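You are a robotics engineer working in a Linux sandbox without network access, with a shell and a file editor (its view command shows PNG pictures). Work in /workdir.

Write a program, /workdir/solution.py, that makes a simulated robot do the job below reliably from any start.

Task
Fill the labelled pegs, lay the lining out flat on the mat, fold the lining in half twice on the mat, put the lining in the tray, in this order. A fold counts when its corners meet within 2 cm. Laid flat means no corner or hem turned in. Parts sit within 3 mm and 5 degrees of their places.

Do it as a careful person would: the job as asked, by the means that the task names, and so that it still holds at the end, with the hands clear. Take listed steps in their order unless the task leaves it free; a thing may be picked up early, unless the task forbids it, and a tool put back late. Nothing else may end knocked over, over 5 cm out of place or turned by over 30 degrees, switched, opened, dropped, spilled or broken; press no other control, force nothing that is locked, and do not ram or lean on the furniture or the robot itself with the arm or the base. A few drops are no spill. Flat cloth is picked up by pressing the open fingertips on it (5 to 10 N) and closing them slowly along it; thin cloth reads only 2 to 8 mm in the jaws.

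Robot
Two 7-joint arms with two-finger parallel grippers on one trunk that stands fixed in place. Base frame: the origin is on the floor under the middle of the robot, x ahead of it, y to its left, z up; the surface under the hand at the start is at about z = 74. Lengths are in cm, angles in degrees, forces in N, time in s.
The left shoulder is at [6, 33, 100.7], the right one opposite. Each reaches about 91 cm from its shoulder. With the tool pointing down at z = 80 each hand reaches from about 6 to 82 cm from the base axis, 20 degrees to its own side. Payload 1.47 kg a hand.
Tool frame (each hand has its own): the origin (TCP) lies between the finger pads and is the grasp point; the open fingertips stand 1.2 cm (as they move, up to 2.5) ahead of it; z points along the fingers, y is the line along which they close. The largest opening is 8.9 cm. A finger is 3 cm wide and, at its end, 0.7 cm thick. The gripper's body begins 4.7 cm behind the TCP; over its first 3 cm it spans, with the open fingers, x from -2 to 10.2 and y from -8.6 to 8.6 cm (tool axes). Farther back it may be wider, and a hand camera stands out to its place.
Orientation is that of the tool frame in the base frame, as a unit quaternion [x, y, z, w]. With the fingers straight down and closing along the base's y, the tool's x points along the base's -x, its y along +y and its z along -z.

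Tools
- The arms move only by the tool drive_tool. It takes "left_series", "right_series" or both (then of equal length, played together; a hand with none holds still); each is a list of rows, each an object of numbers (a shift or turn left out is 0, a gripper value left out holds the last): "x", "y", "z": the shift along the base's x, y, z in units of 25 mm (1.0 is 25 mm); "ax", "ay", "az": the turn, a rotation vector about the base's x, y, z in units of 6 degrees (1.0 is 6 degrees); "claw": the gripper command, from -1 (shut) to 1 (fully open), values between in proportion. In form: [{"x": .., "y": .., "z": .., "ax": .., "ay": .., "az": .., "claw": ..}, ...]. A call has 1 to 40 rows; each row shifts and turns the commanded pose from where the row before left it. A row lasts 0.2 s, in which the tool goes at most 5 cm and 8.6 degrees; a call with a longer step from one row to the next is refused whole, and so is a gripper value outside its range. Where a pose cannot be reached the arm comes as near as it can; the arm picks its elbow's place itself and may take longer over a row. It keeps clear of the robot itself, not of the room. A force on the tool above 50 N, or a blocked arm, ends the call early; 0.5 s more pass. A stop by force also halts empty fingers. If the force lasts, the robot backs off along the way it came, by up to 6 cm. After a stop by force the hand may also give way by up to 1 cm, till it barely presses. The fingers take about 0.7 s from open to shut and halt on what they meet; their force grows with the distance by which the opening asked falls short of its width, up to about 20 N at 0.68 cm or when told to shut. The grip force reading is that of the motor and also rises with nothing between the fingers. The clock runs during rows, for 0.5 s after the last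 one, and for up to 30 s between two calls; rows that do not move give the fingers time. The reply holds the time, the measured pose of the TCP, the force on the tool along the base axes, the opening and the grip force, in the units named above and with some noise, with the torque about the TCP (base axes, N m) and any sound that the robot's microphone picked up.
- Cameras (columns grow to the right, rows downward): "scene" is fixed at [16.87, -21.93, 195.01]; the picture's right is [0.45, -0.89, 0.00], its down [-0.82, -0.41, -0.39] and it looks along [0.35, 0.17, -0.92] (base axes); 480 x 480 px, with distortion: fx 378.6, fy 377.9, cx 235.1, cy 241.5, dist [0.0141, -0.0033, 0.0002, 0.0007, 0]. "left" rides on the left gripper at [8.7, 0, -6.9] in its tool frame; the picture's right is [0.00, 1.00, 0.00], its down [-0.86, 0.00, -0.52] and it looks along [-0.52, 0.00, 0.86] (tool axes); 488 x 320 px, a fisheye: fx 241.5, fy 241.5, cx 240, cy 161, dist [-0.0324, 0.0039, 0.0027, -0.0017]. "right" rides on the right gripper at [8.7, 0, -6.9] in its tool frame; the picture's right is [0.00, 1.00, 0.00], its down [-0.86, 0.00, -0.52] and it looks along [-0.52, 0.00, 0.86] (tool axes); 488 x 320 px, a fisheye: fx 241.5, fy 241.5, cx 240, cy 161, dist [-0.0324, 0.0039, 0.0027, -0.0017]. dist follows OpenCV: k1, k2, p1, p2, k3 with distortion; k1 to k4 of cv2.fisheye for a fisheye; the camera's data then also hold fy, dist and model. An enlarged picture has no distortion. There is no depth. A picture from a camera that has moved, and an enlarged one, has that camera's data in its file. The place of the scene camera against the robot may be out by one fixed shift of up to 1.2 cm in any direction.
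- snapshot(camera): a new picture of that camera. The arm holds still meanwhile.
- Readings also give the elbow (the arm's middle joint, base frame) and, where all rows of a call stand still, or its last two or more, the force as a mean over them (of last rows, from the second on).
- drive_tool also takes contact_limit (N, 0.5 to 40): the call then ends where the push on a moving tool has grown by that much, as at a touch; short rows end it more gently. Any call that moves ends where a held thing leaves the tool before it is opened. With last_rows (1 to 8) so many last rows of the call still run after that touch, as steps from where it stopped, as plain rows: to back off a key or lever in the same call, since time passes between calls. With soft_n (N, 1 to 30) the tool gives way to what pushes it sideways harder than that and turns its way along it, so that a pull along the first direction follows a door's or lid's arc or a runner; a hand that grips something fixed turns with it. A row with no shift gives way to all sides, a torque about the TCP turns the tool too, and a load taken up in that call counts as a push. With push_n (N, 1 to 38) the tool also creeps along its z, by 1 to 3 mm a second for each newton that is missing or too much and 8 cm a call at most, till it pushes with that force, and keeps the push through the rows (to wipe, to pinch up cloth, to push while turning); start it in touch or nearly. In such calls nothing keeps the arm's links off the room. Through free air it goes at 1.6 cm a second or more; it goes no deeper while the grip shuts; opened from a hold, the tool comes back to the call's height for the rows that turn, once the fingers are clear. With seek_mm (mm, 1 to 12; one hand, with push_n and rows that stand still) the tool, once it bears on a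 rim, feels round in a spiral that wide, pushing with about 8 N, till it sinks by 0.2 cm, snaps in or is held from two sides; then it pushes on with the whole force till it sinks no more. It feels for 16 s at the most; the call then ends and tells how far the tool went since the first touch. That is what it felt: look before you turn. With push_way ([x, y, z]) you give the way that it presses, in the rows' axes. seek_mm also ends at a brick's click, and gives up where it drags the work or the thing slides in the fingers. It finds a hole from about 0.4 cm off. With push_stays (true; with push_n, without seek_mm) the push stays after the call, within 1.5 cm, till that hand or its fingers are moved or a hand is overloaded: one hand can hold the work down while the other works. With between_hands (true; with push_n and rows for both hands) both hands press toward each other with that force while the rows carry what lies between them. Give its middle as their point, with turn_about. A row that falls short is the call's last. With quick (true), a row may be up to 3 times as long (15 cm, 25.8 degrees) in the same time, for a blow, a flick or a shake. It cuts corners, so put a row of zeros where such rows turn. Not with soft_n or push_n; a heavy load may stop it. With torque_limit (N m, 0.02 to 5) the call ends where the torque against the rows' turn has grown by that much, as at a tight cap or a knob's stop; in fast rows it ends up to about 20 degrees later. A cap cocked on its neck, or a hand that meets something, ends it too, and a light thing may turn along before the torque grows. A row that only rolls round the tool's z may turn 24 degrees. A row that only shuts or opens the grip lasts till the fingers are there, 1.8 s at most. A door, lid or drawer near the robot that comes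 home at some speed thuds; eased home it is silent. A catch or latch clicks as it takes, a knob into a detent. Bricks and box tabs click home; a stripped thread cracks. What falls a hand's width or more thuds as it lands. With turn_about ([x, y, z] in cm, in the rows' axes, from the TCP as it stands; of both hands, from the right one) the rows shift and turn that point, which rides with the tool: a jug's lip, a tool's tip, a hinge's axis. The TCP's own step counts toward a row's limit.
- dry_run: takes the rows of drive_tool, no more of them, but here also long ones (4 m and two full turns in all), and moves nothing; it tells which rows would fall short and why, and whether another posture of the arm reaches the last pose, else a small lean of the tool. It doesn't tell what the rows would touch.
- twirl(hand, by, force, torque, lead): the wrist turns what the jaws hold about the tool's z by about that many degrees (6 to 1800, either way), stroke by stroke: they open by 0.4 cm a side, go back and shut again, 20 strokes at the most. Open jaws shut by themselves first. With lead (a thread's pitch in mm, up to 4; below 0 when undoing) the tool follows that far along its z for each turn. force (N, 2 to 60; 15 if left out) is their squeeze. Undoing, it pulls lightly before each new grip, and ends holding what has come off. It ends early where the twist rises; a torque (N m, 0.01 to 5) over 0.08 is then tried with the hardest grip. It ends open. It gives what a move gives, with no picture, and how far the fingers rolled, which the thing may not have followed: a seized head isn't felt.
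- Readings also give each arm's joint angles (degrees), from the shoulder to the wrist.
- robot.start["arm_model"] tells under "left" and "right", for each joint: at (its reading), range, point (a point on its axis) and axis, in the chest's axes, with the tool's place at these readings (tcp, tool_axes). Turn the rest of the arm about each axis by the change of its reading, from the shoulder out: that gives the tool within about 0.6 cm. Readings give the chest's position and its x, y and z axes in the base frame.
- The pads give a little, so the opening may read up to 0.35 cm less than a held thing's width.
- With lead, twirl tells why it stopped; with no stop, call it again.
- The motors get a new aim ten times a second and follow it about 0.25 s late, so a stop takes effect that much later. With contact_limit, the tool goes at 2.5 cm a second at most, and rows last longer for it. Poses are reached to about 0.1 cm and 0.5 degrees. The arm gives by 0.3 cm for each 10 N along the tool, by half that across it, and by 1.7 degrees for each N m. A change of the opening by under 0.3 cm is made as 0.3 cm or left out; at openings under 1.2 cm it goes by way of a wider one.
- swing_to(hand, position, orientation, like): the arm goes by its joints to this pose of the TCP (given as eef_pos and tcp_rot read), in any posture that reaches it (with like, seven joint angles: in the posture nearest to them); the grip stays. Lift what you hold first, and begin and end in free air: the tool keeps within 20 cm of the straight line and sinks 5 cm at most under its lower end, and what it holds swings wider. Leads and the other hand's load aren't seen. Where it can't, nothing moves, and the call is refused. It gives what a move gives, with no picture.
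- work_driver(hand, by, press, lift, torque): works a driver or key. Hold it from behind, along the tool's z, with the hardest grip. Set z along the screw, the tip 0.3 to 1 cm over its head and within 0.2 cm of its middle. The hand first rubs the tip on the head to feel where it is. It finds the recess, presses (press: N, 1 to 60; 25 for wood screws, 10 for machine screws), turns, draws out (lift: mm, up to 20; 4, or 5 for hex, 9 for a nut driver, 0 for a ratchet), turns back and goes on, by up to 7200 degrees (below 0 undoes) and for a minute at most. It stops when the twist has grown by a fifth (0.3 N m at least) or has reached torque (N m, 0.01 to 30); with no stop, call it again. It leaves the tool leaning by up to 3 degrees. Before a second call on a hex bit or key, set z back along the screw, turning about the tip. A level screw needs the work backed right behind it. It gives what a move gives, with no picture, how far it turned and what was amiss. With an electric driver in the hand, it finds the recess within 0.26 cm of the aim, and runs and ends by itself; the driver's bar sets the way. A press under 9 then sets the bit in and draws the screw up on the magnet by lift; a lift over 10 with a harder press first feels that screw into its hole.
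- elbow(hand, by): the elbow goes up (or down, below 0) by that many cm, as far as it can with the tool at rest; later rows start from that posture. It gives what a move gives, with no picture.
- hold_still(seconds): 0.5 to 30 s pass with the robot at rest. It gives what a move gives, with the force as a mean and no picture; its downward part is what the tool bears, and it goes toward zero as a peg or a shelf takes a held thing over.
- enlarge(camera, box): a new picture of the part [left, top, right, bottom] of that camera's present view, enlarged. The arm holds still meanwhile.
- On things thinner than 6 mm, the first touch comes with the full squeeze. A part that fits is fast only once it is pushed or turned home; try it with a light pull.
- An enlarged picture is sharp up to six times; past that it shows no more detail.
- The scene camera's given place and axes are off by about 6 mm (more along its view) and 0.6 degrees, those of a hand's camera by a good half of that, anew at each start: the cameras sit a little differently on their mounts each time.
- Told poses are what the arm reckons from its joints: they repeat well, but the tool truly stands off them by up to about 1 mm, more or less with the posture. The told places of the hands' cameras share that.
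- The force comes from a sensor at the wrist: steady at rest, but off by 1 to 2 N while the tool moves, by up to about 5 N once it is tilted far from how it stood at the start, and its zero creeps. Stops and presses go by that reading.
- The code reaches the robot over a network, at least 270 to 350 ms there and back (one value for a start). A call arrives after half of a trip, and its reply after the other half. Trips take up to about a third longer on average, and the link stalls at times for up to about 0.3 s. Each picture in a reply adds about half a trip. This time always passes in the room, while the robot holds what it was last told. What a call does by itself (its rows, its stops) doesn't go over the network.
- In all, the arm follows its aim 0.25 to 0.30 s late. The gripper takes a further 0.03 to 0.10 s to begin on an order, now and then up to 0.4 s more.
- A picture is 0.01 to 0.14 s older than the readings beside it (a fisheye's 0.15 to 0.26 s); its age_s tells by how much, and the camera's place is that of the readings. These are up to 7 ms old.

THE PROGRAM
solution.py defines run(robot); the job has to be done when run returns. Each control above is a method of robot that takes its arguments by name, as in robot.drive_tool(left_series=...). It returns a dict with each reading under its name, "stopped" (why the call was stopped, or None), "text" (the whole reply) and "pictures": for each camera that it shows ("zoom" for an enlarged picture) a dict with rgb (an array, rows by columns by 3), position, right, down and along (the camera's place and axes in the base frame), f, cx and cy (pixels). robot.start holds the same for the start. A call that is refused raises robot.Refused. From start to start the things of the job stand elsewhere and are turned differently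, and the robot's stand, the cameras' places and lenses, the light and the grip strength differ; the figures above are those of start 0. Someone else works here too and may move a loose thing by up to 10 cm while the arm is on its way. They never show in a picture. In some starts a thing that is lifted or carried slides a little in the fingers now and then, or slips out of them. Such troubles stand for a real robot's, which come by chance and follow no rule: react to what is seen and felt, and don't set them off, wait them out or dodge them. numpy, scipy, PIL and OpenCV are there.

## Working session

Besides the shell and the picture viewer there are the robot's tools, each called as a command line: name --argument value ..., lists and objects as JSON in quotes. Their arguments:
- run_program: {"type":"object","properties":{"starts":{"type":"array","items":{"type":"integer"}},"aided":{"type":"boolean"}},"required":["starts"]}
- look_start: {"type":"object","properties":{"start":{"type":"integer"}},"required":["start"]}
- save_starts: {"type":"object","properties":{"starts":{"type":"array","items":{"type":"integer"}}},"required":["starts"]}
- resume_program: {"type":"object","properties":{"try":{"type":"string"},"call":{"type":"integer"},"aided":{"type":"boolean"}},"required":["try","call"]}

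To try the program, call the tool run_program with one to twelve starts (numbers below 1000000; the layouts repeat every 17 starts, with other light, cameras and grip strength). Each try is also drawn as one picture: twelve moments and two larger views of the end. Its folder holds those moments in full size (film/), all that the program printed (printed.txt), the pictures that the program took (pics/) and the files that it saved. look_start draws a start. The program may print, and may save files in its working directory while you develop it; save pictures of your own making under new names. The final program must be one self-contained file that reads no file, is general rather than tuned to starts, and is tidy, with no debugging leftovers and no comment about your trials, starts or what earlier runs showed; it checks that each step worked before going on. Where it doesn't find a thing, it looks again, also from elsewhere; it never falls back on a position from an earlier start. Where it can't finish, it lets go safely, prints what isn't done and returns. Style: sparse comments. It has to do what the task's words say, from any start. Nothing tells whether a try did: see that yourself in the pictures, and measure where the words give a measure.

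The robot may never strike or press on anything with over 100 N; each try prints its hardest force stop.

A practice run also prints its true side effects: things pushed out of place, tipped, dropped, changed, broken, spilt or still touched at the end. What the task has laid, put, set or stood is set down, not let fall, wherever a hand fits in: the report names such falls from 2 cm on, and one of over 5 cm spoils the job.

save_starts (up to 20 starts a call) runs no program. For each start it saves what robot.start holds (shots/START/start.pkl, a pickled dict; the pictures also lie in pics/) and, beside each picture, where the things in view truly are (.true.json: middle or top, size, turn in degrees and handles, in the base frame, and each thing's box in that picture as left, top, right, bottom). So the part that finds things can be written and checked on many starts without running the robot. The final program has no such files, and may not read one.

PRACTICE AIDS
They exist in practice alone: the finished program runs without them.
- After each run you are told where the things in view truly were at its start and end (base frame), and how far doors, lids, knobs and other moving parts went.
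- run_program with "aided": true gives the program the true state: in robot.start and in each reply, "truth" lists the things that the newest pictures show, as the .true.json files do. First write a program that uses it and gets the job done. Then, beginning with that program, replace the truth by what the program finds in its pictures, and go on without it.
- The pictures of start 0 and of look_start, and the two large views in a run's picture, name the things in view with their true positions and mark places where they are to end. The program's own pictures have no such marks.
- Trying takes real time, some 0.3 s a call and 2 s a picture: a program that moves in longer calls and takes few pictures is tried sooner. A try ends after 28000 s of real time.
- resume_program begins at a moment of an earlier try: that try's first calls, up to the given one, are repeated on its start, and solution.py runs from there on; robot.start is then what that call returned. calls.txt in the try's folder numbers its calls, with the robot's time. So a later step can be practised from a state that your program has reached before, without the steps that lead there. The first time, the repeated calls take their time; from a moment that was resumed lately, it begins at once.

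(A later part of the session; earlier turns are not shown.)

run_program --starts '[91,92,93,94,95,96,97,98,99,100,101,104]' --aided true

```text
start 91: the program ran to its end; ended at 962 s after 366 calls; force stops 0; side effects: none; picture: runs/077_start91/film.png
truly, at the start (base frame, cm): spool of red thread middle [37.8, 26.0, 75.7], turned -92.0 degrees; roll of teal binding middle [25.8, 43.0, 75.7], turned 131.0 degrees; roll of black webbing middle [30.0, 35.1, 76.0], turned -90.0 degrees; lining middle [58.8, 32.3, 75.9], its own corners [[55.2, 38.2, 74.1], [50.4, 25.2, 75.8], [68.1, 31.6, 74.1], [62.1, 45.9, 74.1]], 25% lying open; mat top [54.5, 2.0, 74.0], turned -90.0 degrees; tray top [37.7, -32.0, 74.5], turned -90.0 degrees; leaflet middle [75.5, -4.3, 87.3], turned -99.0 degrees; tray middle [41.5, -32.0, 76.5], turned -90.0 degrees
truly, at the end (base frame, cm): spool of red thread middle [52.3, -23.4, 79.3], turned 90.0 degrees; roll of teal binding middle [52.4, -31.5, 77.8], turned 136.0 degrees; roll of black webbing middle [52.5, -39.7, 78.0], turned -89.0 degrees; lining middle [37.1, -31.4, 74.9], its own corners [[29.6, -40.9, 74.6], [30.0, -41.3, 74.9], [29.9, -41.5, 74.7], [30.4, -41.3, 74.6]], 26% lying open; mat top [54.5, 2.0, 74.0], turned -90.0 degrees; tray top [37.3, -31.7, 74.5], turned -90.0 degrees; tray middle [41.2, -31.7, 76.5], turned -90.0 degrees; trimmings board middle [29.9, 35.4, 74.4], turned -90.0 degrees; teal cord lock barrel middle [56.0, -64.5, 76.4], turned -90.0 degrees; barrel block middle [62.0, -64.5, 74.6], turned -90.0 degrees; black cord lock barrel middle [68.0, -64.5, 76.4], turned -90.0 degrees
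1134

start 92: the program ran to its end; ended at 1011 s after 390 calls; force stops 0; side effects: none; picture: runs/077_start92/film.png
truly, at the start (base frame, cm): spool of red thread middle [30.4, 17.8, 77.3], turned -140.0 degrees; roll of teal binding middle [32.0, 33.5, 75.8], turned 10.0 degrees; roll of black webbing middle [29.0, 25.3, 76.0], turned -87.0 degrees; lining middle [58.3, 17.7, 76.2], its own corners [[54.8, 20.5, 74.1], [49.0, 11.4, 75.3], [68.8, 13.7, 74.1], [61.6, 31.1, 74.1]], 26% lying open; mat top [54.5, -8.0, 74.0], turned -90.0 degrees; tray top [37.7, -42.0, 74.5], turned -90.0 degrees; trimmings board middle [28.9, 25.7, 74.4], turned -87.0 degrees; leaflet middle [69.3, -9.2, 87.3], turned -90.0 degrees
truly, at the end (base frame, cm): spool of red thread middle [52.8, -34.1, 79.3], turned -140.0 degrees; roll of teal binding middle [52.9, -42.3, 77.8], turned 7.0 degrees; roll of black webbing middle [53.0, -50.4, 78.0], turned -86.0 degrees; lining middle [37.8, -42.6, 75.0], its own corners [[30.6, -52.3, 74.6], [30.5, -52.4, 75.3], [30.4, -52.6, 74.9], [30.7, -52.1, 74.7]], 26% lying open; mat top [54.5, -8.0, 74.0], turned -90.0 degrees; tray top [37.8, -42.5, 74.5], turned -90.0 degrees; tray middle [41.7, -42.4, 76.5], turned -90.0 degrees; trimmings board middle [29.1, 25.6, 74.4], turned -86.0 degrees; leaflet middle [69.5, -9.3, 87.3], turned -90.0 degrees
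1269

start 93: the program ran to its end; ended at 1558 s after 591 calls; force stops 0; side effects: none; picture: runs/077_start93/film.png
truly, at the start (base frame, cm): spool of red thread middle [29.0, 15.7, 77.3], turned -22.0 degrees; roll of teal binding middle [33.2, 33.9, 75.8], turned -131.0 degrees; roll of black webbing middle [28.1, 24.0, 76.0], turned -95.0 degrees; lining middle [53.4, 21.0, 75.9], its own corners [[50.8, 27.0, 74.1], [45.5, 14.3, 75.6], [64.7, 20.9, 74.1], [58.5, 33.0, 74.1]], 26% lying open; mat top [54.5, -8.0, 74.0], turned -90.0 degrees; tray top [37.7, -42.0, 74.5], turned -90.0 degrees; trimmings board middle [30.0, 25.5, 74.4], turned -90.0 degrees; leaflet middle [70.5, -6.9, 87.3], turned -89.0 degrees; tray middle [41.5, -42.0, 76.5], turned -90.0 degrees
truly, at the end (base frame, cm): spool of red thread middle [52.8, -33.8, 79.3], turned -22.0 degrees; roll of teal binding middle [52.8, -42.1, 77.8], turned -115.0 degrees; roll of black webbing middle [52.8, -50.2, 78.0], turned -95.0 degrees; lining middle [41.8, -5.4, 74.3], its own corners [[34.0, -24.8, 74.1], [35.7, 14.8, 74.1], [34.0, 13.8, 74.1], [34.6, -24.4, 75.8]], 51% lying open; mat top [54.5, -8.0, 74.0], turned -90.0 degrees; tray top [37.7, -42.0, 74.5], turned -90.0 degrees; tray middle [41.5, -42.0, 76.5], turned -90.0 degrees; trimmings board middle [29.8, 25.7, 74.4], turned -90.0 degrees; leaflet middle [70.5, -6.9, 87.3], turned -89.0 degrees
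LATE
2218

start 94: the program ran to its end; ended at 1012 s after 395 calls; force stops 0; side effects: none; picture: runs/077_start94/film.png
truly, at the start (base frame, cm): spool of red thread middle [34.4, 19.8, 75.6], turned 18.0 degrees; roll of teal binding middle [34.5, 43.0, 75.6], turned -114.0 degrees; roll of black webbing middle [29.5, 33.0, 76.0], turned 20.0 degrees; lining middle [58.5, 28.3, 75.7], its own corners [[55.3, 31.5, 74.1], [49.2, 21.6, 75.4], [68.2, 28.7, 74.1], [64.6, 42.1, 74.1]], 30% lying open; mat top [54.5, 2.0, 74.0], turned -90.0 degrees; tray top [37.7, -32.0, 74.5], turned -90.0 degrees; trimmings board middle [30.0, 35.5, 74.4], turned -90.0 degrees; leaflet middle [74.2, -9.4, 87.3], turned -108.0 degrees; tray middle [41.5, -32.0, 76.5], turned -90.0 degrees
truly, at the end (base frame, cm): spool of red thread middle [52.8, -23.2, 79.3], turned 120.0 degrees; roll of teal binding middle [52.9, -31.3, 77.8], turned -113.0 degrees; roll of black webbing middle [53.0, -39.5, 78.0], turned 15.0 degrees; lining middle [37.1, -31.2, 74.9], its own corners [[29.5, -40.7, 74.7], [29.5, -40.7, 74.9], [29.3, -40.2, 75.1], [29.3, -40.5, 74.6]], 26% lying open; mat top [54.5, 2.0, 74.0], turned -90.0 degrees; tray top [37.8, -31.5, 74.5], turned -90.0 degrees; tray middle [41.6, -31.5, 76.5], turned -90.0 degrees; trimmings board middle [30.1, 35.4, 74.4], turned -90.0 degrees; teal cord lock barrel middle [56.0, -64.5, 76.4], turned -90.0 degrees; red cord lock barrel middle [62.0, -64.5, 76.4], turned -90.0 degrees; barrel block middle [62.0, -64.5, 74.6], turned -90.0 degrees; black cord lock barrel middle [68.0, -64.5, 76.4], turned -90.0 degrees; leaflet middle [74.2, -9.4, 87.3], turned -108.0 degrees
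1435

start 95: the program ran to its end; ended at 929 s after 361 calls; force stops 0; side effects: none; picture: runs/077_start95/film.png
truly, at the start (base frame, cm): spool of red thread middle [37.6, 13.3, 75.6], turned -107.0 degrees; roll of teal binding middle [34.0, 36.0, 75.8], turned 70.0 degrees; roll of black webbing middle [32.4, 23.6, 76.0], turned 143.0 degrees; lining middle [48.5, 19.6, 76.2], its own corners [[46.4, 22.2, 74.1], [40.5, 13.5, 75.6], [59.1, 18.2, 74.1], [52.4, 32.1, 74.1]], 24% lying open; mat top [54.5, -8.0, 74.0], turned -90.0 degrees; tray top [37.7, -42.0, 74.5], turned -90.0 degrees; trimmings board middle [30.7, 26.1, 74.4], turned -95.0 degrees; leaflet middle [71.0, -21.0, 87.3], turned -86.0 degrees; tray middle [41.5, -42.0, 76.5], turned -90.0 degrees
truly, at the end (base frame, cm): spool of red thread middle [52.2, -33.3, 79.3], turned -180.0 degrees; roll of teal binding middle [52.3, -41.4, 77.8], turned 70.0 degrees; roll of black webbing middle [52.3, -49.6, 78.0], turned 145.0 degrees; lining middle [36.7, -41.0, 74.9], its own corners [[29.0, -50.4, 74.6], [29.4, -50.4, 75.3], [29.2, -50.9, 75.2], [30.2, -50.9, 74.7]], 26% lying open; mat top [54.5, -8.0, 74.0], turned -90.0 degrees; tray top [37.2, -41.5, 74.5], turned -90.0 degrees; trimmings board middle [30.5, 26.1, 74.4], turned -95.0 degrees; tray middle [41.0, -41.5, 76.5], turned -90.0 degrees; leaflet middle [71.0, -21.0, 87.3], turned -86.0 degrees
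1187

start 96: the program ran to its end; ended at 1208 s after 463 calls; force stops 0; side effects: none; picture: runs/077_start96/film.png
truly, at the start (base frame, cm): spool of red thread middle [38.5, 25.6, 75.6], turned 101.0 degrees; roll of teal binding middle [29.8, 31.9, 75.8], turned -87.0 degrees; roll of black webbing middle [26.8, 21.8, 76.0], turned -31.0 degrees; lining middle [50.6, 23.6, 75.8], its own corners [[46.6, 25.4, 74.1], [41.3, 15.2, 75.6], [58.1, 24.5, 74.1], [51.8, 36.3, 74.1]], 23% lying open; mat top [54.5, -8.0, 74.0], turned -90.0 degrees; tray top [37.7, -42.0, 74.5], turned -90.0 degrees; trimmings board middle [30.3, 23.4, 74.4], turned -87.0 degrees; leaflet middle [74.2, -18.7, 87.3], turned -76.0 degrees; tray middle [41.5, -42.0, 76.5], turned -90.0 degrees
truly, at the end (base frame, cm): spool of red thread middle [52.5, -33.3, 79.3], turned -89.0 degrees; roll of teal binding middle [52.6, -41.5, 77.8], turned -80.0 degrees; roll of black webbing middle [52.7, -49.7, 78.0], turned -28.0 degrees; lining middle [37.1, -41.2, 74.9], its own corners [[29.8, -51.1, 75.4], [30.1, -51.3, 74.6], [29.3, -50.6, 74.6], [29.6, -50.6, 75.5]], 26% lying open; mat top [54.5, -8.0, 74.0], turned -90.0 degrees; tray top [37.5, -41.7, 74.5], turned -90.0 degrees; tray middle [41.4, -41.6, 76.5], turned -90.0 degrees; trimmings board middle [30.3, 23.5, 74.4], turned -87.0 degrees; leaflet middle [74.2, -18.7, 87.3], turned -76.0 degrees
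1489

start 97: the program ran to its end; ended at 1335 s after 507 calls; force stops 0; side effects: none; picture: runs/077_start97/film.png
truly, at the start (base frame, cm): spool of red thread middle [29.5, 4.7, 75.6], turned 2.0 degrees; roll of teal binding middle [33.7, 29.9, 75.8], turned -101.0 degrees; roll of black webbing middle [30.6, 21.0, 76.0], turned 17.0 degrees; lining middle [49.4, 23.9, 76.2], its own corners [[45.4, 28.2, 74.1], [41.6, 17.0, 75.8], [57.6, 23.8, 74.1], [54.3, 35.5, 74.1]], 22% lying open; mat top [54.5, -8.0, 74.0], turned -90.0 degrees; tray top [37.7, -42.0, 74.5], turned -90.0 degrees; leaflet middle [73.7, -18.8, 87.3], turned -101.0 degrees; tray middle [41.5, -42.0, 76.5], turned -90.0 degrees
truly, at the end (base frame, cm): spool of red thread middle [52.7, -33.1, 79.3], turned 149.0 degrees; roll of teal binding middle [52.8, -41.3, 77.8], turned -101.0 degrees; roll of black webbing middle [52.9, -49.5, 78.0], turned 17.0 degrees; lining middle [37.4, -41.2, 74.9], its own corners [[29.6, -50.3, 76.0], [30.0, -50.9, 74.6], [30.2, -50.9, 74.9], [30.4, -51.0, 76.1]], 25% lying open; mat top [54.5, -8.0, 74.0], turned -90.0 degrees; tray top [37.7, -41.4, 74.5], turned -90.0 degrees; tray middle [41.6, -41.4, 76.5], turned -90.0 degrees; trimmings board middle [31.8, 21.4, 74.4], turned -102.0 degrees; leaflet middle [73.7, -18.8, 87.3], turned -101.0 degrees
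1705

start 98: the program ran to its end; ended at 992 s after 420 calls; force stops 0; side effects: none; picture: runs/077_start98/film.png
truly, at the start (base frame, cm): spool of red thread middle [30.3, 9.2, 75.7], turned -4.0 degrees; roll of teal binding middle [31.9, 38.2, 75.7], turned -138.0 degrees; roll of black webbing middle [27.0, 24.3, 76.0], turned -170.0 degrees; lining middle [56.9, 23.5, 75.8], its own corners [[55.5, 29.2, 74.1], [47.8, 17.0, 76.1], [66.9, 22.4, 74.1], [59.3, 37.2, 74.1]], 27% lying open; mat top [54.5, -8.0, 74.0], turned -90.0 degrees; tray top [37.7, -42.0, 74.5], turned -90.0 degrees; trimmings board middle [30.0, 25.5, 74.4], turned -90.0 degrees; leaflet middle [76.9, -13.9, 87.3], turned -102.0 degrees; tray middle [41.5, -42.0, 76.5], turned -90.0 degrees
truly, at the end (base frame, cm): spool of red thread middle [52.5, -33.6, 79.3], turned 88.0 degrees; roll of teal binding middle [52.5, -41.7, 77.8], turned -145.0 degrees; roll of black webbing middle [52.6, -49.9, 78.0], turned -178.0 degrees; lining middle [36.8, -41.9, 75.2], its own corners [[30.2, -52.2, 75.1], [30.7, -51.6, 74.8], [30.7, -51.5, 74.6], [30.2, -52.0, 75.5]], 25% lying open; mat top [54.5, -8.0, 74.0], turned -90.0 degrees; tray top [37.4, -41.8, 74.5], turned -90.0 degrees; trimmings board middle [30.1, 25.7, 74.4], turned -90.0 degrees; tray middle [41.3, -41.8, 76.5], turned -90.0 degrees; leaflet middle [76.9, -13.9, 87.3], turned -102.0 degrees
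1108

start 99: the program ran to its end; ended at 1584 s after 581 calls; force stops 1, the hardest at 61 N; side effects: none; picture: runs/077_start99/film.png
truly, at the start (base frame, cm): spool of red thread middle [30.0, 19.1, 75.7], turned -6.0 degrees; roll of teal binding middle [26.8, 44.1, 75.8], turned 109.0 degrees; roll of black webbing middle [34.5, 32.9, 75.8], turned 173.0 degrees; lining middle [52.2, 35.8, 75.8], its own corners [[50.3, 40.8, 74.1], [42.7, 30.3, 75.5], [60.5, 33.6, 74.1], [57.9, 48.4, 74.1]], 23% lying open; mat top [54.5, 2.0, 74.0], turned -90.0 degrees; tray top [37.7, -32.0, 74.5], turned -90.0 degrees; trimmings board middle [29.9, 35.2, 74.4], turned -96.0 degrees; leaflet middle [70.0, -6.5, 87.3], turned -87.0 degrees; tray middle [41.5, -32.0, 76.5], turned -90.0 degrees
truly, at the end (base frame, cm): spool of red thread middle [52.8, -23.9, 79.3], turned -155.0 degrees; roll of teal binding middle [52.8, -32.0, 77.8], turned 110.0 degrees; roll of black webbing middle [52.8, -40.1, 78.0], turned 175.0 degrees; lining middle [33.0, 8.1, 74.8], its own corners [[33.9, 10.7, 74.1], [43.6, 25.4, 74.6], [25.1, 19.8, 74.2], [29.4, -13.7, 74.5]], 39% lying open; mat top [54.5, 2.0, 74.0], turned -90.0 degrees; tray top [37.7, -32.0, 74.5], turned -90.0 degrees; tray middle [41.5, -32.0, 76.5], turned -90.0 degrees; trimmings board middle [29.8, 35.3, 74.4], turned -96.0 degrees; teal cord lock barrel middle [56.0, -64.5, 76.4], turned -90.0 degrees; red cord lock barrel middle [62.0, -64.5, 76.4], turned -90.0 degrees; barrel block middle [62.0, -64.5, 74.6], turned -90.0 degrees; black cord lock barrel middle [68.0, -64.5, 76.4], turned -90.0 degrees; leaflet middle [70.0, -6.5, 87.3], turned -87.0 degrees
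LATE
2538

start 100: the program ran to its end; ended at 799 s after 312 calls; force stops 0; side effects: none; picture: runs/077_start100/film.png
truly, at the start (base frame, cm): spool of red thread middle [31.8, 16.5, 77.3], turned 153.0 degrees; roll of teal binding middle [29.7, 35.9, 75.7], turned -109.0 degrees; roll of black webbing middle [29.2, 23.2, 76.0], turned -95.0 degrees; lining middle [48.3, 18.8, 75.9], its own corners [[44.6, 21.3, 74.1], [40.0, 11.5, 75.3], [57.7, 19.6, 74.1], [51.0, 32.7, 74.1]], 29% lying open; mat top [54.5, -8.0, 74.0], turned -90.0 degrees; tray top [37.7, -42.0, 74.5], turned -90.0 degrees; leaflet middle [70.0, -8.8, 87.3], turned -84.0 degrees; trimmings board middle [29.2, 23.6, 74.4], turned -95.0 degrees; tray middle [41.5, -42.0, 76.5], turned -90.0 degrees
truly, at the end (base frame, cm): spool of red thread middle [52.6, -32.9, 79.3], turned 155.0 degrees; roll of teal binding middle [52.7, -41.1, 77.8], turned -103.0 degrees; roll of black webbing middle [52.8, -49.2, 78.0], turned -94.0 degrees; lining middle [36.8, -40.3, 75.1], its own corners [[29.6, -50.3, 74.8], [30.3, -49.9, 74.7], [29.9, -49.8, 74.6], [29.6, -50.2, 75.4]], 25% lying open; mat top [54.5, -8.0, 74.0], turned -90.0 degrees; tray top [37.6, -41.2, 74.5], turned -90.0 degrees; tray middle [41.5, -41.2, 76.5], turned -90.0 degrees; trimmings board middle [29.3, 23.8, 74.4], turned -92.0 degrees; leaflet middle [70.0, -8.8, 87.3], turned -84.0 degrees
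965

start 101: the program ran to its end; ended at 1117 s after 425 calls; force stops 0; side effects: none; picture: runs/077_start101/film.png
truly, at the start (base frame, cm): spool of red thread middle [30.9, 14.9, 75.6], turned -179.0 degrees; roll of teal binding middle [31.2, 43.5, 75.8], turned 135.0 degrees; roll of black webbing middle [29.5, 31.3, 76.0], turned -88.0 degrees; lining middle [49.6, 28.8, 76.0], its own corners [[47.3, 34.5, 74.1], [41.3, 23.5, 76.3], [60.6, 25.6, 74.1], [57.5, 40.7, 74.1]], 24% lying open; mat top [54.5, -3.0, 74.0], turned -90.0 degrees; tray top [37.7, -37.0, 74.5], turned -90.0 degrees; trimmings board middle [29.5, 31.7, 74.4], turned -88.0 degrees; leaflet middle [75.5, -12.9, 87.3], turned -86.0 degrees; tray middle [41.5, -37.0, 76.5], turned -90.0 degrees
truly, at the end (base frame, cm): spool of red thread middle [52.6, -28.3, 79.3], turned -116.0 degrees; roll of teal binding middle [52.7, -36.5, 77.8], turned 136.0 degrees; roll of black webbing middle [52.8, -44.7, 78.0], turned -86.0 degrees; lining middle [36.7, -36.5, 74.9], its own corners [[29.2, -45.9, 74.6], [29.6, -46.0, 75.0], [29.7, -46.3, 74.8], [29.7, -46.4, 74.6]], 26% lying open; mat top [54.5, -3.0, 74.0], turned -90.0 degrees; tray top [37.6, -36.7, 74.5], turned -90.0 degrees; tray middle [41.5, -36.6, 76.5], turned -90.0 degrees; trimmings board middle [29.4, 31.7, 74.4], turned -88.0 degrees; teal cord lock barrel middle [56.0, -69.5, 76.4], turned -90.0 degrees; leaflet middle [75.5, -12.9, 87.3], turned -86.0 degrees; red cord lock barrel middle [62.0, -69.5, 76.4], turned -90.0 degrees; barrel block middle [62.0, -69.5, 74.6], turned -90.0 degrees
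1537

start 104: the program ran to its end; ended at 1624 s after 598 calls; force stops 0; side effects: none; picture: runs/077_start104/film.png
truly, at the start (base frame, cm): spool of red thread middle [24.6, 10.0, 75.6], turned 156.0 degrees; roll of teal binding middle [26.1, 38.2, 75.6], turned -152.0 degrees; roll of black webbing middle [26.6, 25.4, 76.0], turned -176.0 degrees; lining middle [59.5, 25.7, 76.0], its own corners [[56.2, 33.2, 74.1], [50.1, 19.8, 75.5], [70.0, 24.1, 74.1], [59.2, 37.8, 74.1]], 28% lying open; mat top [54.5, -8.0, 74.0], turned -90.0 degrees; tray top [37.7, -42.0, 74.5], turned -90.0 degrees; leaflet middle [71.2, -19.8, 87.3], turned -86.0 degrees; trimmings board middle [30.1, 26.4, 74.4], turned -91.0 degrees; tray middle [41.5, -42.0, 76.5], turned -90.0 degrees
truly, at the end (base frame, cm): spool of red thread middle [53.0, -33.7, 79.3], turned -1.0 degrees; roll of teal binding middle [53.1, -41.8, 77.8], turned -153.0 degrees; roll of black webbing middle [53.2, -50.0, 78.0], turned -176.0 degrees; lining middle [37.5, -41.5, 74.9], its own corners [[30.0, -51.2, 74.7], [30.5, -51.1, 74.7], [29.6, -50.9, 74.6], [31.7, -50.4, 77.6]], 26% lying open; mat top [54.5, -8.0, 74.0], turned -90.0 degrees; tray top [38.0, -42.0, 74.5], turned -90.0 degrees; tray middle [41.9, -42.0, 76.5], turned -90.0 degrees; trimmings board middle [29.8, 26.5, 74.4], turned -91.0 degrees; leaflet middle [72.1, -19.7, 87.3], turned -87.0 degrees
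1880
```

```bash
cd /workdir; for s in 91 92 93 94 95 96 97 98 99 100 101 104; do echo "== $s"; grep -E "^(FLAT|FOLD1|FOLD2|TRAY|ANEW|CHECK|WIDTHS|TROUBLE|SLIDE CLEAR)|!!" runs/077_start$s/log.txt | sed -E 's/np.float64//g; s/ open .*//' | cut -c1-120; done | head -170
```

```text
== 91
FLAT t 633.4 gaps [39.7, 39.0, 31.7, 32.4, 51.2, 50.3]
FOLD1 t 669.7 gaps [39.8, 38.4, 1.5, 0.3, 39.9, 38.3]
WIDTHS [16.63, 16.46, 16.52]
CHECK [0.  0.3 0.2 1.1] [0.27, 0.16] [(0.27), (0.32), (0.21), (0.16)]
FOLD2 t 771.2 gaps [0.6, 0.9, 0.5, 0.2, 0.6, 0.8]
CHECK [0.1 0.6 0.9 0.3] [0.33] [(0.33), (0.82), (0.16), (0.3)]
TRAY t 932.9 gaps [0.6, 0.5, 0.9, 0.3, 0.7, 0.5]
CHECK [-0.2  0.3  0.3  0.2] [] [(0.49), (0.26), (0.34), (0.1)]
== 92
FLAT t 684.4 gaps [39.4, 39.1, 32.5, 32.3, 51.6, 50.3]
FOLD1 t 720.7 gaps [39.7, 39.5, 0.3, 0.8, 39.8, 39.4]
WIDTHS [16.34, 16.33, 16.46]
CHECK [ 0.  -0.1 -0.1  0.6] [0.3, 0.36] [(0.3), (0.28), (0.32), (0.36)]
FOLD2 t 798.2 gaps [0.6, 0.8, 0.4, 0.5, 0.4, 0.8]
CHECK [ 0.3 -0.2  0.8  0.4] [0.44] [(0.44), (1.04), (0.32), (0.38)]
TRAY t 978.3 gaps [0.7, 0.6, 0.2, 0.5, 0.5, 0.7]
CHECK [-0.2 -0.7 -0.   0.4] [] [(0.31), (0.08), (0.22), (0.22)]
== 93
   !! 85.5 stopped in row 4 (left hand): the held thing left the tool; the commanded pose is now the measured one
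TROUBLE the roll of binding slipped out
TROUBLE the lining is not in the fingers
   !! 1032.3 right hand out of reach, approached as far as the arm can: row 30 (row 30: joint 5, 6 at its end (1 is at t
   !! 1201.9 right hand out of reach, approached as far as the arm can: row 1 (row 1: the arm would meet the robot's bod
   !! 1318.6 right hand out of reach, approached as far as the arm can: row 7 (row 7: the arm would meet the robot's bod
FLAT t 1483.7 gaps [39.1, 38.5, 32.3, 31.7, 50.5, 50.0]
FOLD1 t 1515.6 gaps [39.6, 38.2, 1.8, 2.0, 38.6, 39.3]
WIDTHS [16.29, 16.45, 16.21]
CHECK [-0.5  0.1 -0.3 -0.6] [0.44, 1.11] [(0.44), (0.19), (0.43), (1.11)]
ANEW the corners of the folded lining do not meet
== 94
TROUBLE the roll of webbing slipped out
FLAT t 712.8 gaps [38.8, 39.6, 32.1, 32.5, 50.7, 50.9]
FOLD1 t 749.1 gaps [39.5, 39.7, 0.2, 0.6, 39.7, 39.5]
WIDTHS [16.41, 16.39, 16.27]
CHECK [-0.3 -0.5 -0.1 -0.3] [0.27, 0.14] [(0.27), (0.39), (0.34), (0.14)]
FOLD2 t 822.8 gaps [0.3, 0.9, 0.2, 0.5, 0.7, 0.4]
CHECK [-0.3 -0.2  0.4 -0.3] [0.27] [(0.27), (0.17), (0.36), (0.32)]
TRAY t 985.3 gaps [0.2, 0.6, 0.3, 0.6, 0.7, 0.4]
CHECK [0.3 0.6 0.5 0.5] [] [(0.62), (0.06), (0.21), (0.28)]
== 95
   !! 345.5 stopped in row 2 (left hand): the held thing left the tool; the commanded pose is now the measured one
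TROUBLE the lining is not in the fingers
FLAT t 599.6 gaps [39.5, 39.7, 32.4, 32.2, 51.5, 50.7]
FOLD1 t 631.5 gaps [39.6, 39.7, 0.3, 0.5, 39.9, 39.4]
WIDTHS [16.27, 16.3, 16.38]
CHECK [0.  0.1 0.  0.3] [0.15, 0.21] [(0.15), (0.21), (0.34), (0.21)]
FOLD2 t 712.0 gaps [0.8, 0.7, 0.3, 0.6, 0.7, 0.5]
CHECK [0.1 0.1 0.6 0.3] [0.12] [(0.12), (0.58), (0.22), (0.3)]
TRAY t 896.2 gaps [0.8, 1.1, 1.3, 0.5, 0.8, 1.1]
CHECK [0.6 0.8 0.4 0.6] [] [(0.3), (0.2), (0.26), (0.1)]
== 96
TROUBLE the roll of binding slipped out
FLAT t 885.3 gaps [39.6, 39.6, 32.4, 32.6, 51.1, 51.3]
FOLD1 t 916.9 gaps [39.5, 39.6, 0.1, 0.2, 39.6, 39.5]
WIDTHS [16.5, 16.51, 16.61]
CHECK [-0.1 -0.2  0.   0.1] [0.32, 0.39] [(0.32), (0.51), (0.3), (0.39)]
FOLD2 t 991.3 gaps [0.5, 0.9, 0.3, 0.2, 0.7, 0.7]
CHECK [ 0.4 -0.2  0.5 -0.1] [0.29] [(0.29), (0.74), (0.5), (0.19)]
TRAY t 1174.5 gaps [0.9, 0.9, 0.5, 1.1, 1.1, 1.2]
CHECK [0.1 0.3 0.3 0.8] [] [(0.47), (0.17), (0.31), (0.12)]
== 97
   !! 352.2 stopped in row 12 (right hand): the held thing left the tool; the commanded pose is now the measured one
TROUBLE the lining is not in the fingers
FLAT t 1016.0 gaps [39.5, 39.1, 32.4, 32.2, 51.2, 50.6]
FOLD1 t 1047.6 gaps [39.9, 39.3, 0.7, 0.2, 39.8, 39.4]
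WIDTHS [16.56, 16.32, 16.45]
CHECK [0.1 0.1 0.1 0.6] [0.61, 0.5] [(0.61), (0.37), (0.09), (0.5)]
FOLD2 t 1121.0 gaps [1.4, 1.0, 0.2, 0.3, 1.1, 1.3]
CHECK [ 0.8 -0.2  1.   0.3] [0.22] [(0.22), (0.45), (0.32), (0.35)]
TRAY t 1301.6 gaps [1.6, 1.2, 1.1, 0.4, 1.4, 1.6]
CHECK [ 0.2  0.1 -0.2 -0.7] [] [(0.51), (0.27), (0.17), (0.32)]
== 98
   !! 43.5 stopped in row 5 (right hand): the held thing left the tool; the commanded pose is now the measured one
TROUBLE the roll of webbing slipped out
TROUBLE the roll of webbing slipped out
   !! 160.6 stopped in row 9 (left hand): the held thing left the tool; the commanded pose is now the measured one
TROUBLE the roll of binding slipped out
TROUBLE it is not where it was seen
TROUBLE the lining is not in the fingers
FLAT t 683.2 gaps [39.7, 39.5, 32.4, 32.6, 51.4, 51.1]
FOLD1 t 713.5 gaps [39.6, 39.8, 0.2, 0.4, 39.9, 39.5]
WIDTHS [16.44, 16.4, 16.52]
CHECK [-0.2 -0.1 -0.2 -0.1] [0.23, 0.24] [(0.23), (0.23), (0.19), (0.24)]
FOLD2 t 784.2 gaps [0.8, 1.0, 0.5, 0.3, 0.7, 0.9]
CHECK [-0.5  0.1  0.4  0.4] [0.14] [(0.14), (0.69), (0.34), (0.25)]
TRAY t 961.2 gaps [0.8, 1.1, 0.4, 0.2, 1.0, 0.9]
CHECK [-0.6 -1.7 -0.6  0.3] [] [(0.13), (0.2), (0.09), (0.21)]
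== 99
TROUBLE the lining is not in the fingers
   !! 663.8 stopped in row 5 (left hand): the force on the tool passed its limit at 61 N (the readings are from after th
TROUBLE the lining is not in view
   !! 1125.7 stopped in row 10 (left hand): the held thing left the tool; the commanded pose is now the measured one
TROUBLE the lining is not in the fingers
   !! 1431.5 left hand out of reach, approached as far as the arm can: row 10 (row 10: the arm is stretched; short by 1.
TROUBLE the lining is not in the fingers
== 100
   !! 81.9 stopped in row 2 (left hand): the held thing left the tool; the commanded pose is now the measured one
TROUBLE the roll of binding slipped out
FLAT t 489.1 gaps [39.2, 39.7, 32.4, 32.5, 51.4, 50.7]
FOLD1 t 520.0 gaps [39.4, 39.8, 0.5, 0.5, 39.9, 39.3]
WIDTHS [16.62, 16.29, 16.58]
CHECK [-0.   0.2  0.1  0.4] [0.35, 0.74] [(0.35), (0.17), (0.31), (0.74)]
FOLD2 t 585.8 gaps [0.9, 1.2, 0.8, 0.2, 0.9, 1.1]
CHECK [-0.2  0.3  0.9  0.4] [0.48] [(0.48), (0.33), (0.38), (0.29)]
TRAY t 766.3 gaps [0.8, 0.9, 0.6, 0.4, 0.6, 1.0]
CHECK [-0.4 -0.5  0.6  0.7] [] [(0.35), (1.45), (0.49), (0.23)]
== 101
FLAT t 805.0 gaps [39.4, 39.1, 32.1, 32.2, 50.5, 51.0]
FOLD1 t 836.8 gaps [39.4, 39.3, 0.5, 0.2, 39.3, 39.4]
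WIDTHS [16.53, 16.39, 16.36]
CHECK [-0.  -0.2 -0.3 -0.3] [0.43, 0.41] [(0.43), (0.52), (0.28), (0.41)]
FOLD2 t 911.5 gaps [0.4, 0.4, 0.3, 0.2, 0.4, 0.5]
CHECK [-0.1 -0.1  0.6 -0.3] [0.33] [(0.33), (0.95), (0.28), (0.34)]
TRAY t 1084.7 gaps [0.6, 0.2, 0.7, 0.4, 0.7, 0.6]
CHECK [ 0.  -0.   0.1 -0.1] [] [(0.41), (0.26), (0.2), (0.19)]
== 104
TROUBLE the lining is not in the fingers
   !! 575.0 left hand out of reach, approached as far as the arm can: row 1 (row 1: the arm would meet the robot's body;
FLAT t 1309.8 gaps [39.3, 39.1, 31.7, 32.1, 51.1, 50.0]
FOLD1 t 1342.2 gaps [39.5, 39.7, 0.6, 0.5, 39.8, 39.4]
WIDTHS [16.53, 16.44, 16.4]
CHECK [-0.3 -0.4 -0.1 -0.1] [0.33, 0.07] [(0.33), (0.48), (0.22), (0.07)]
FOLD2 t 1415.4 gaps [0.8, 3.2, 3.3, 0.4, 0.5, 2.9]
CHECK [-0.3 -0.1  0.6 -0.5] [0.15] [(0.15), (0.78), (0.42), (0.35)]
TRAY t 1591.5 gaps [0.5, 3.7, 3.5, 0.9, 0.5, 3.2]
CHECK [0.3 0.3 0.3 0.2] [] [(0.25), (0.22), (0.39), (0.21)]
```

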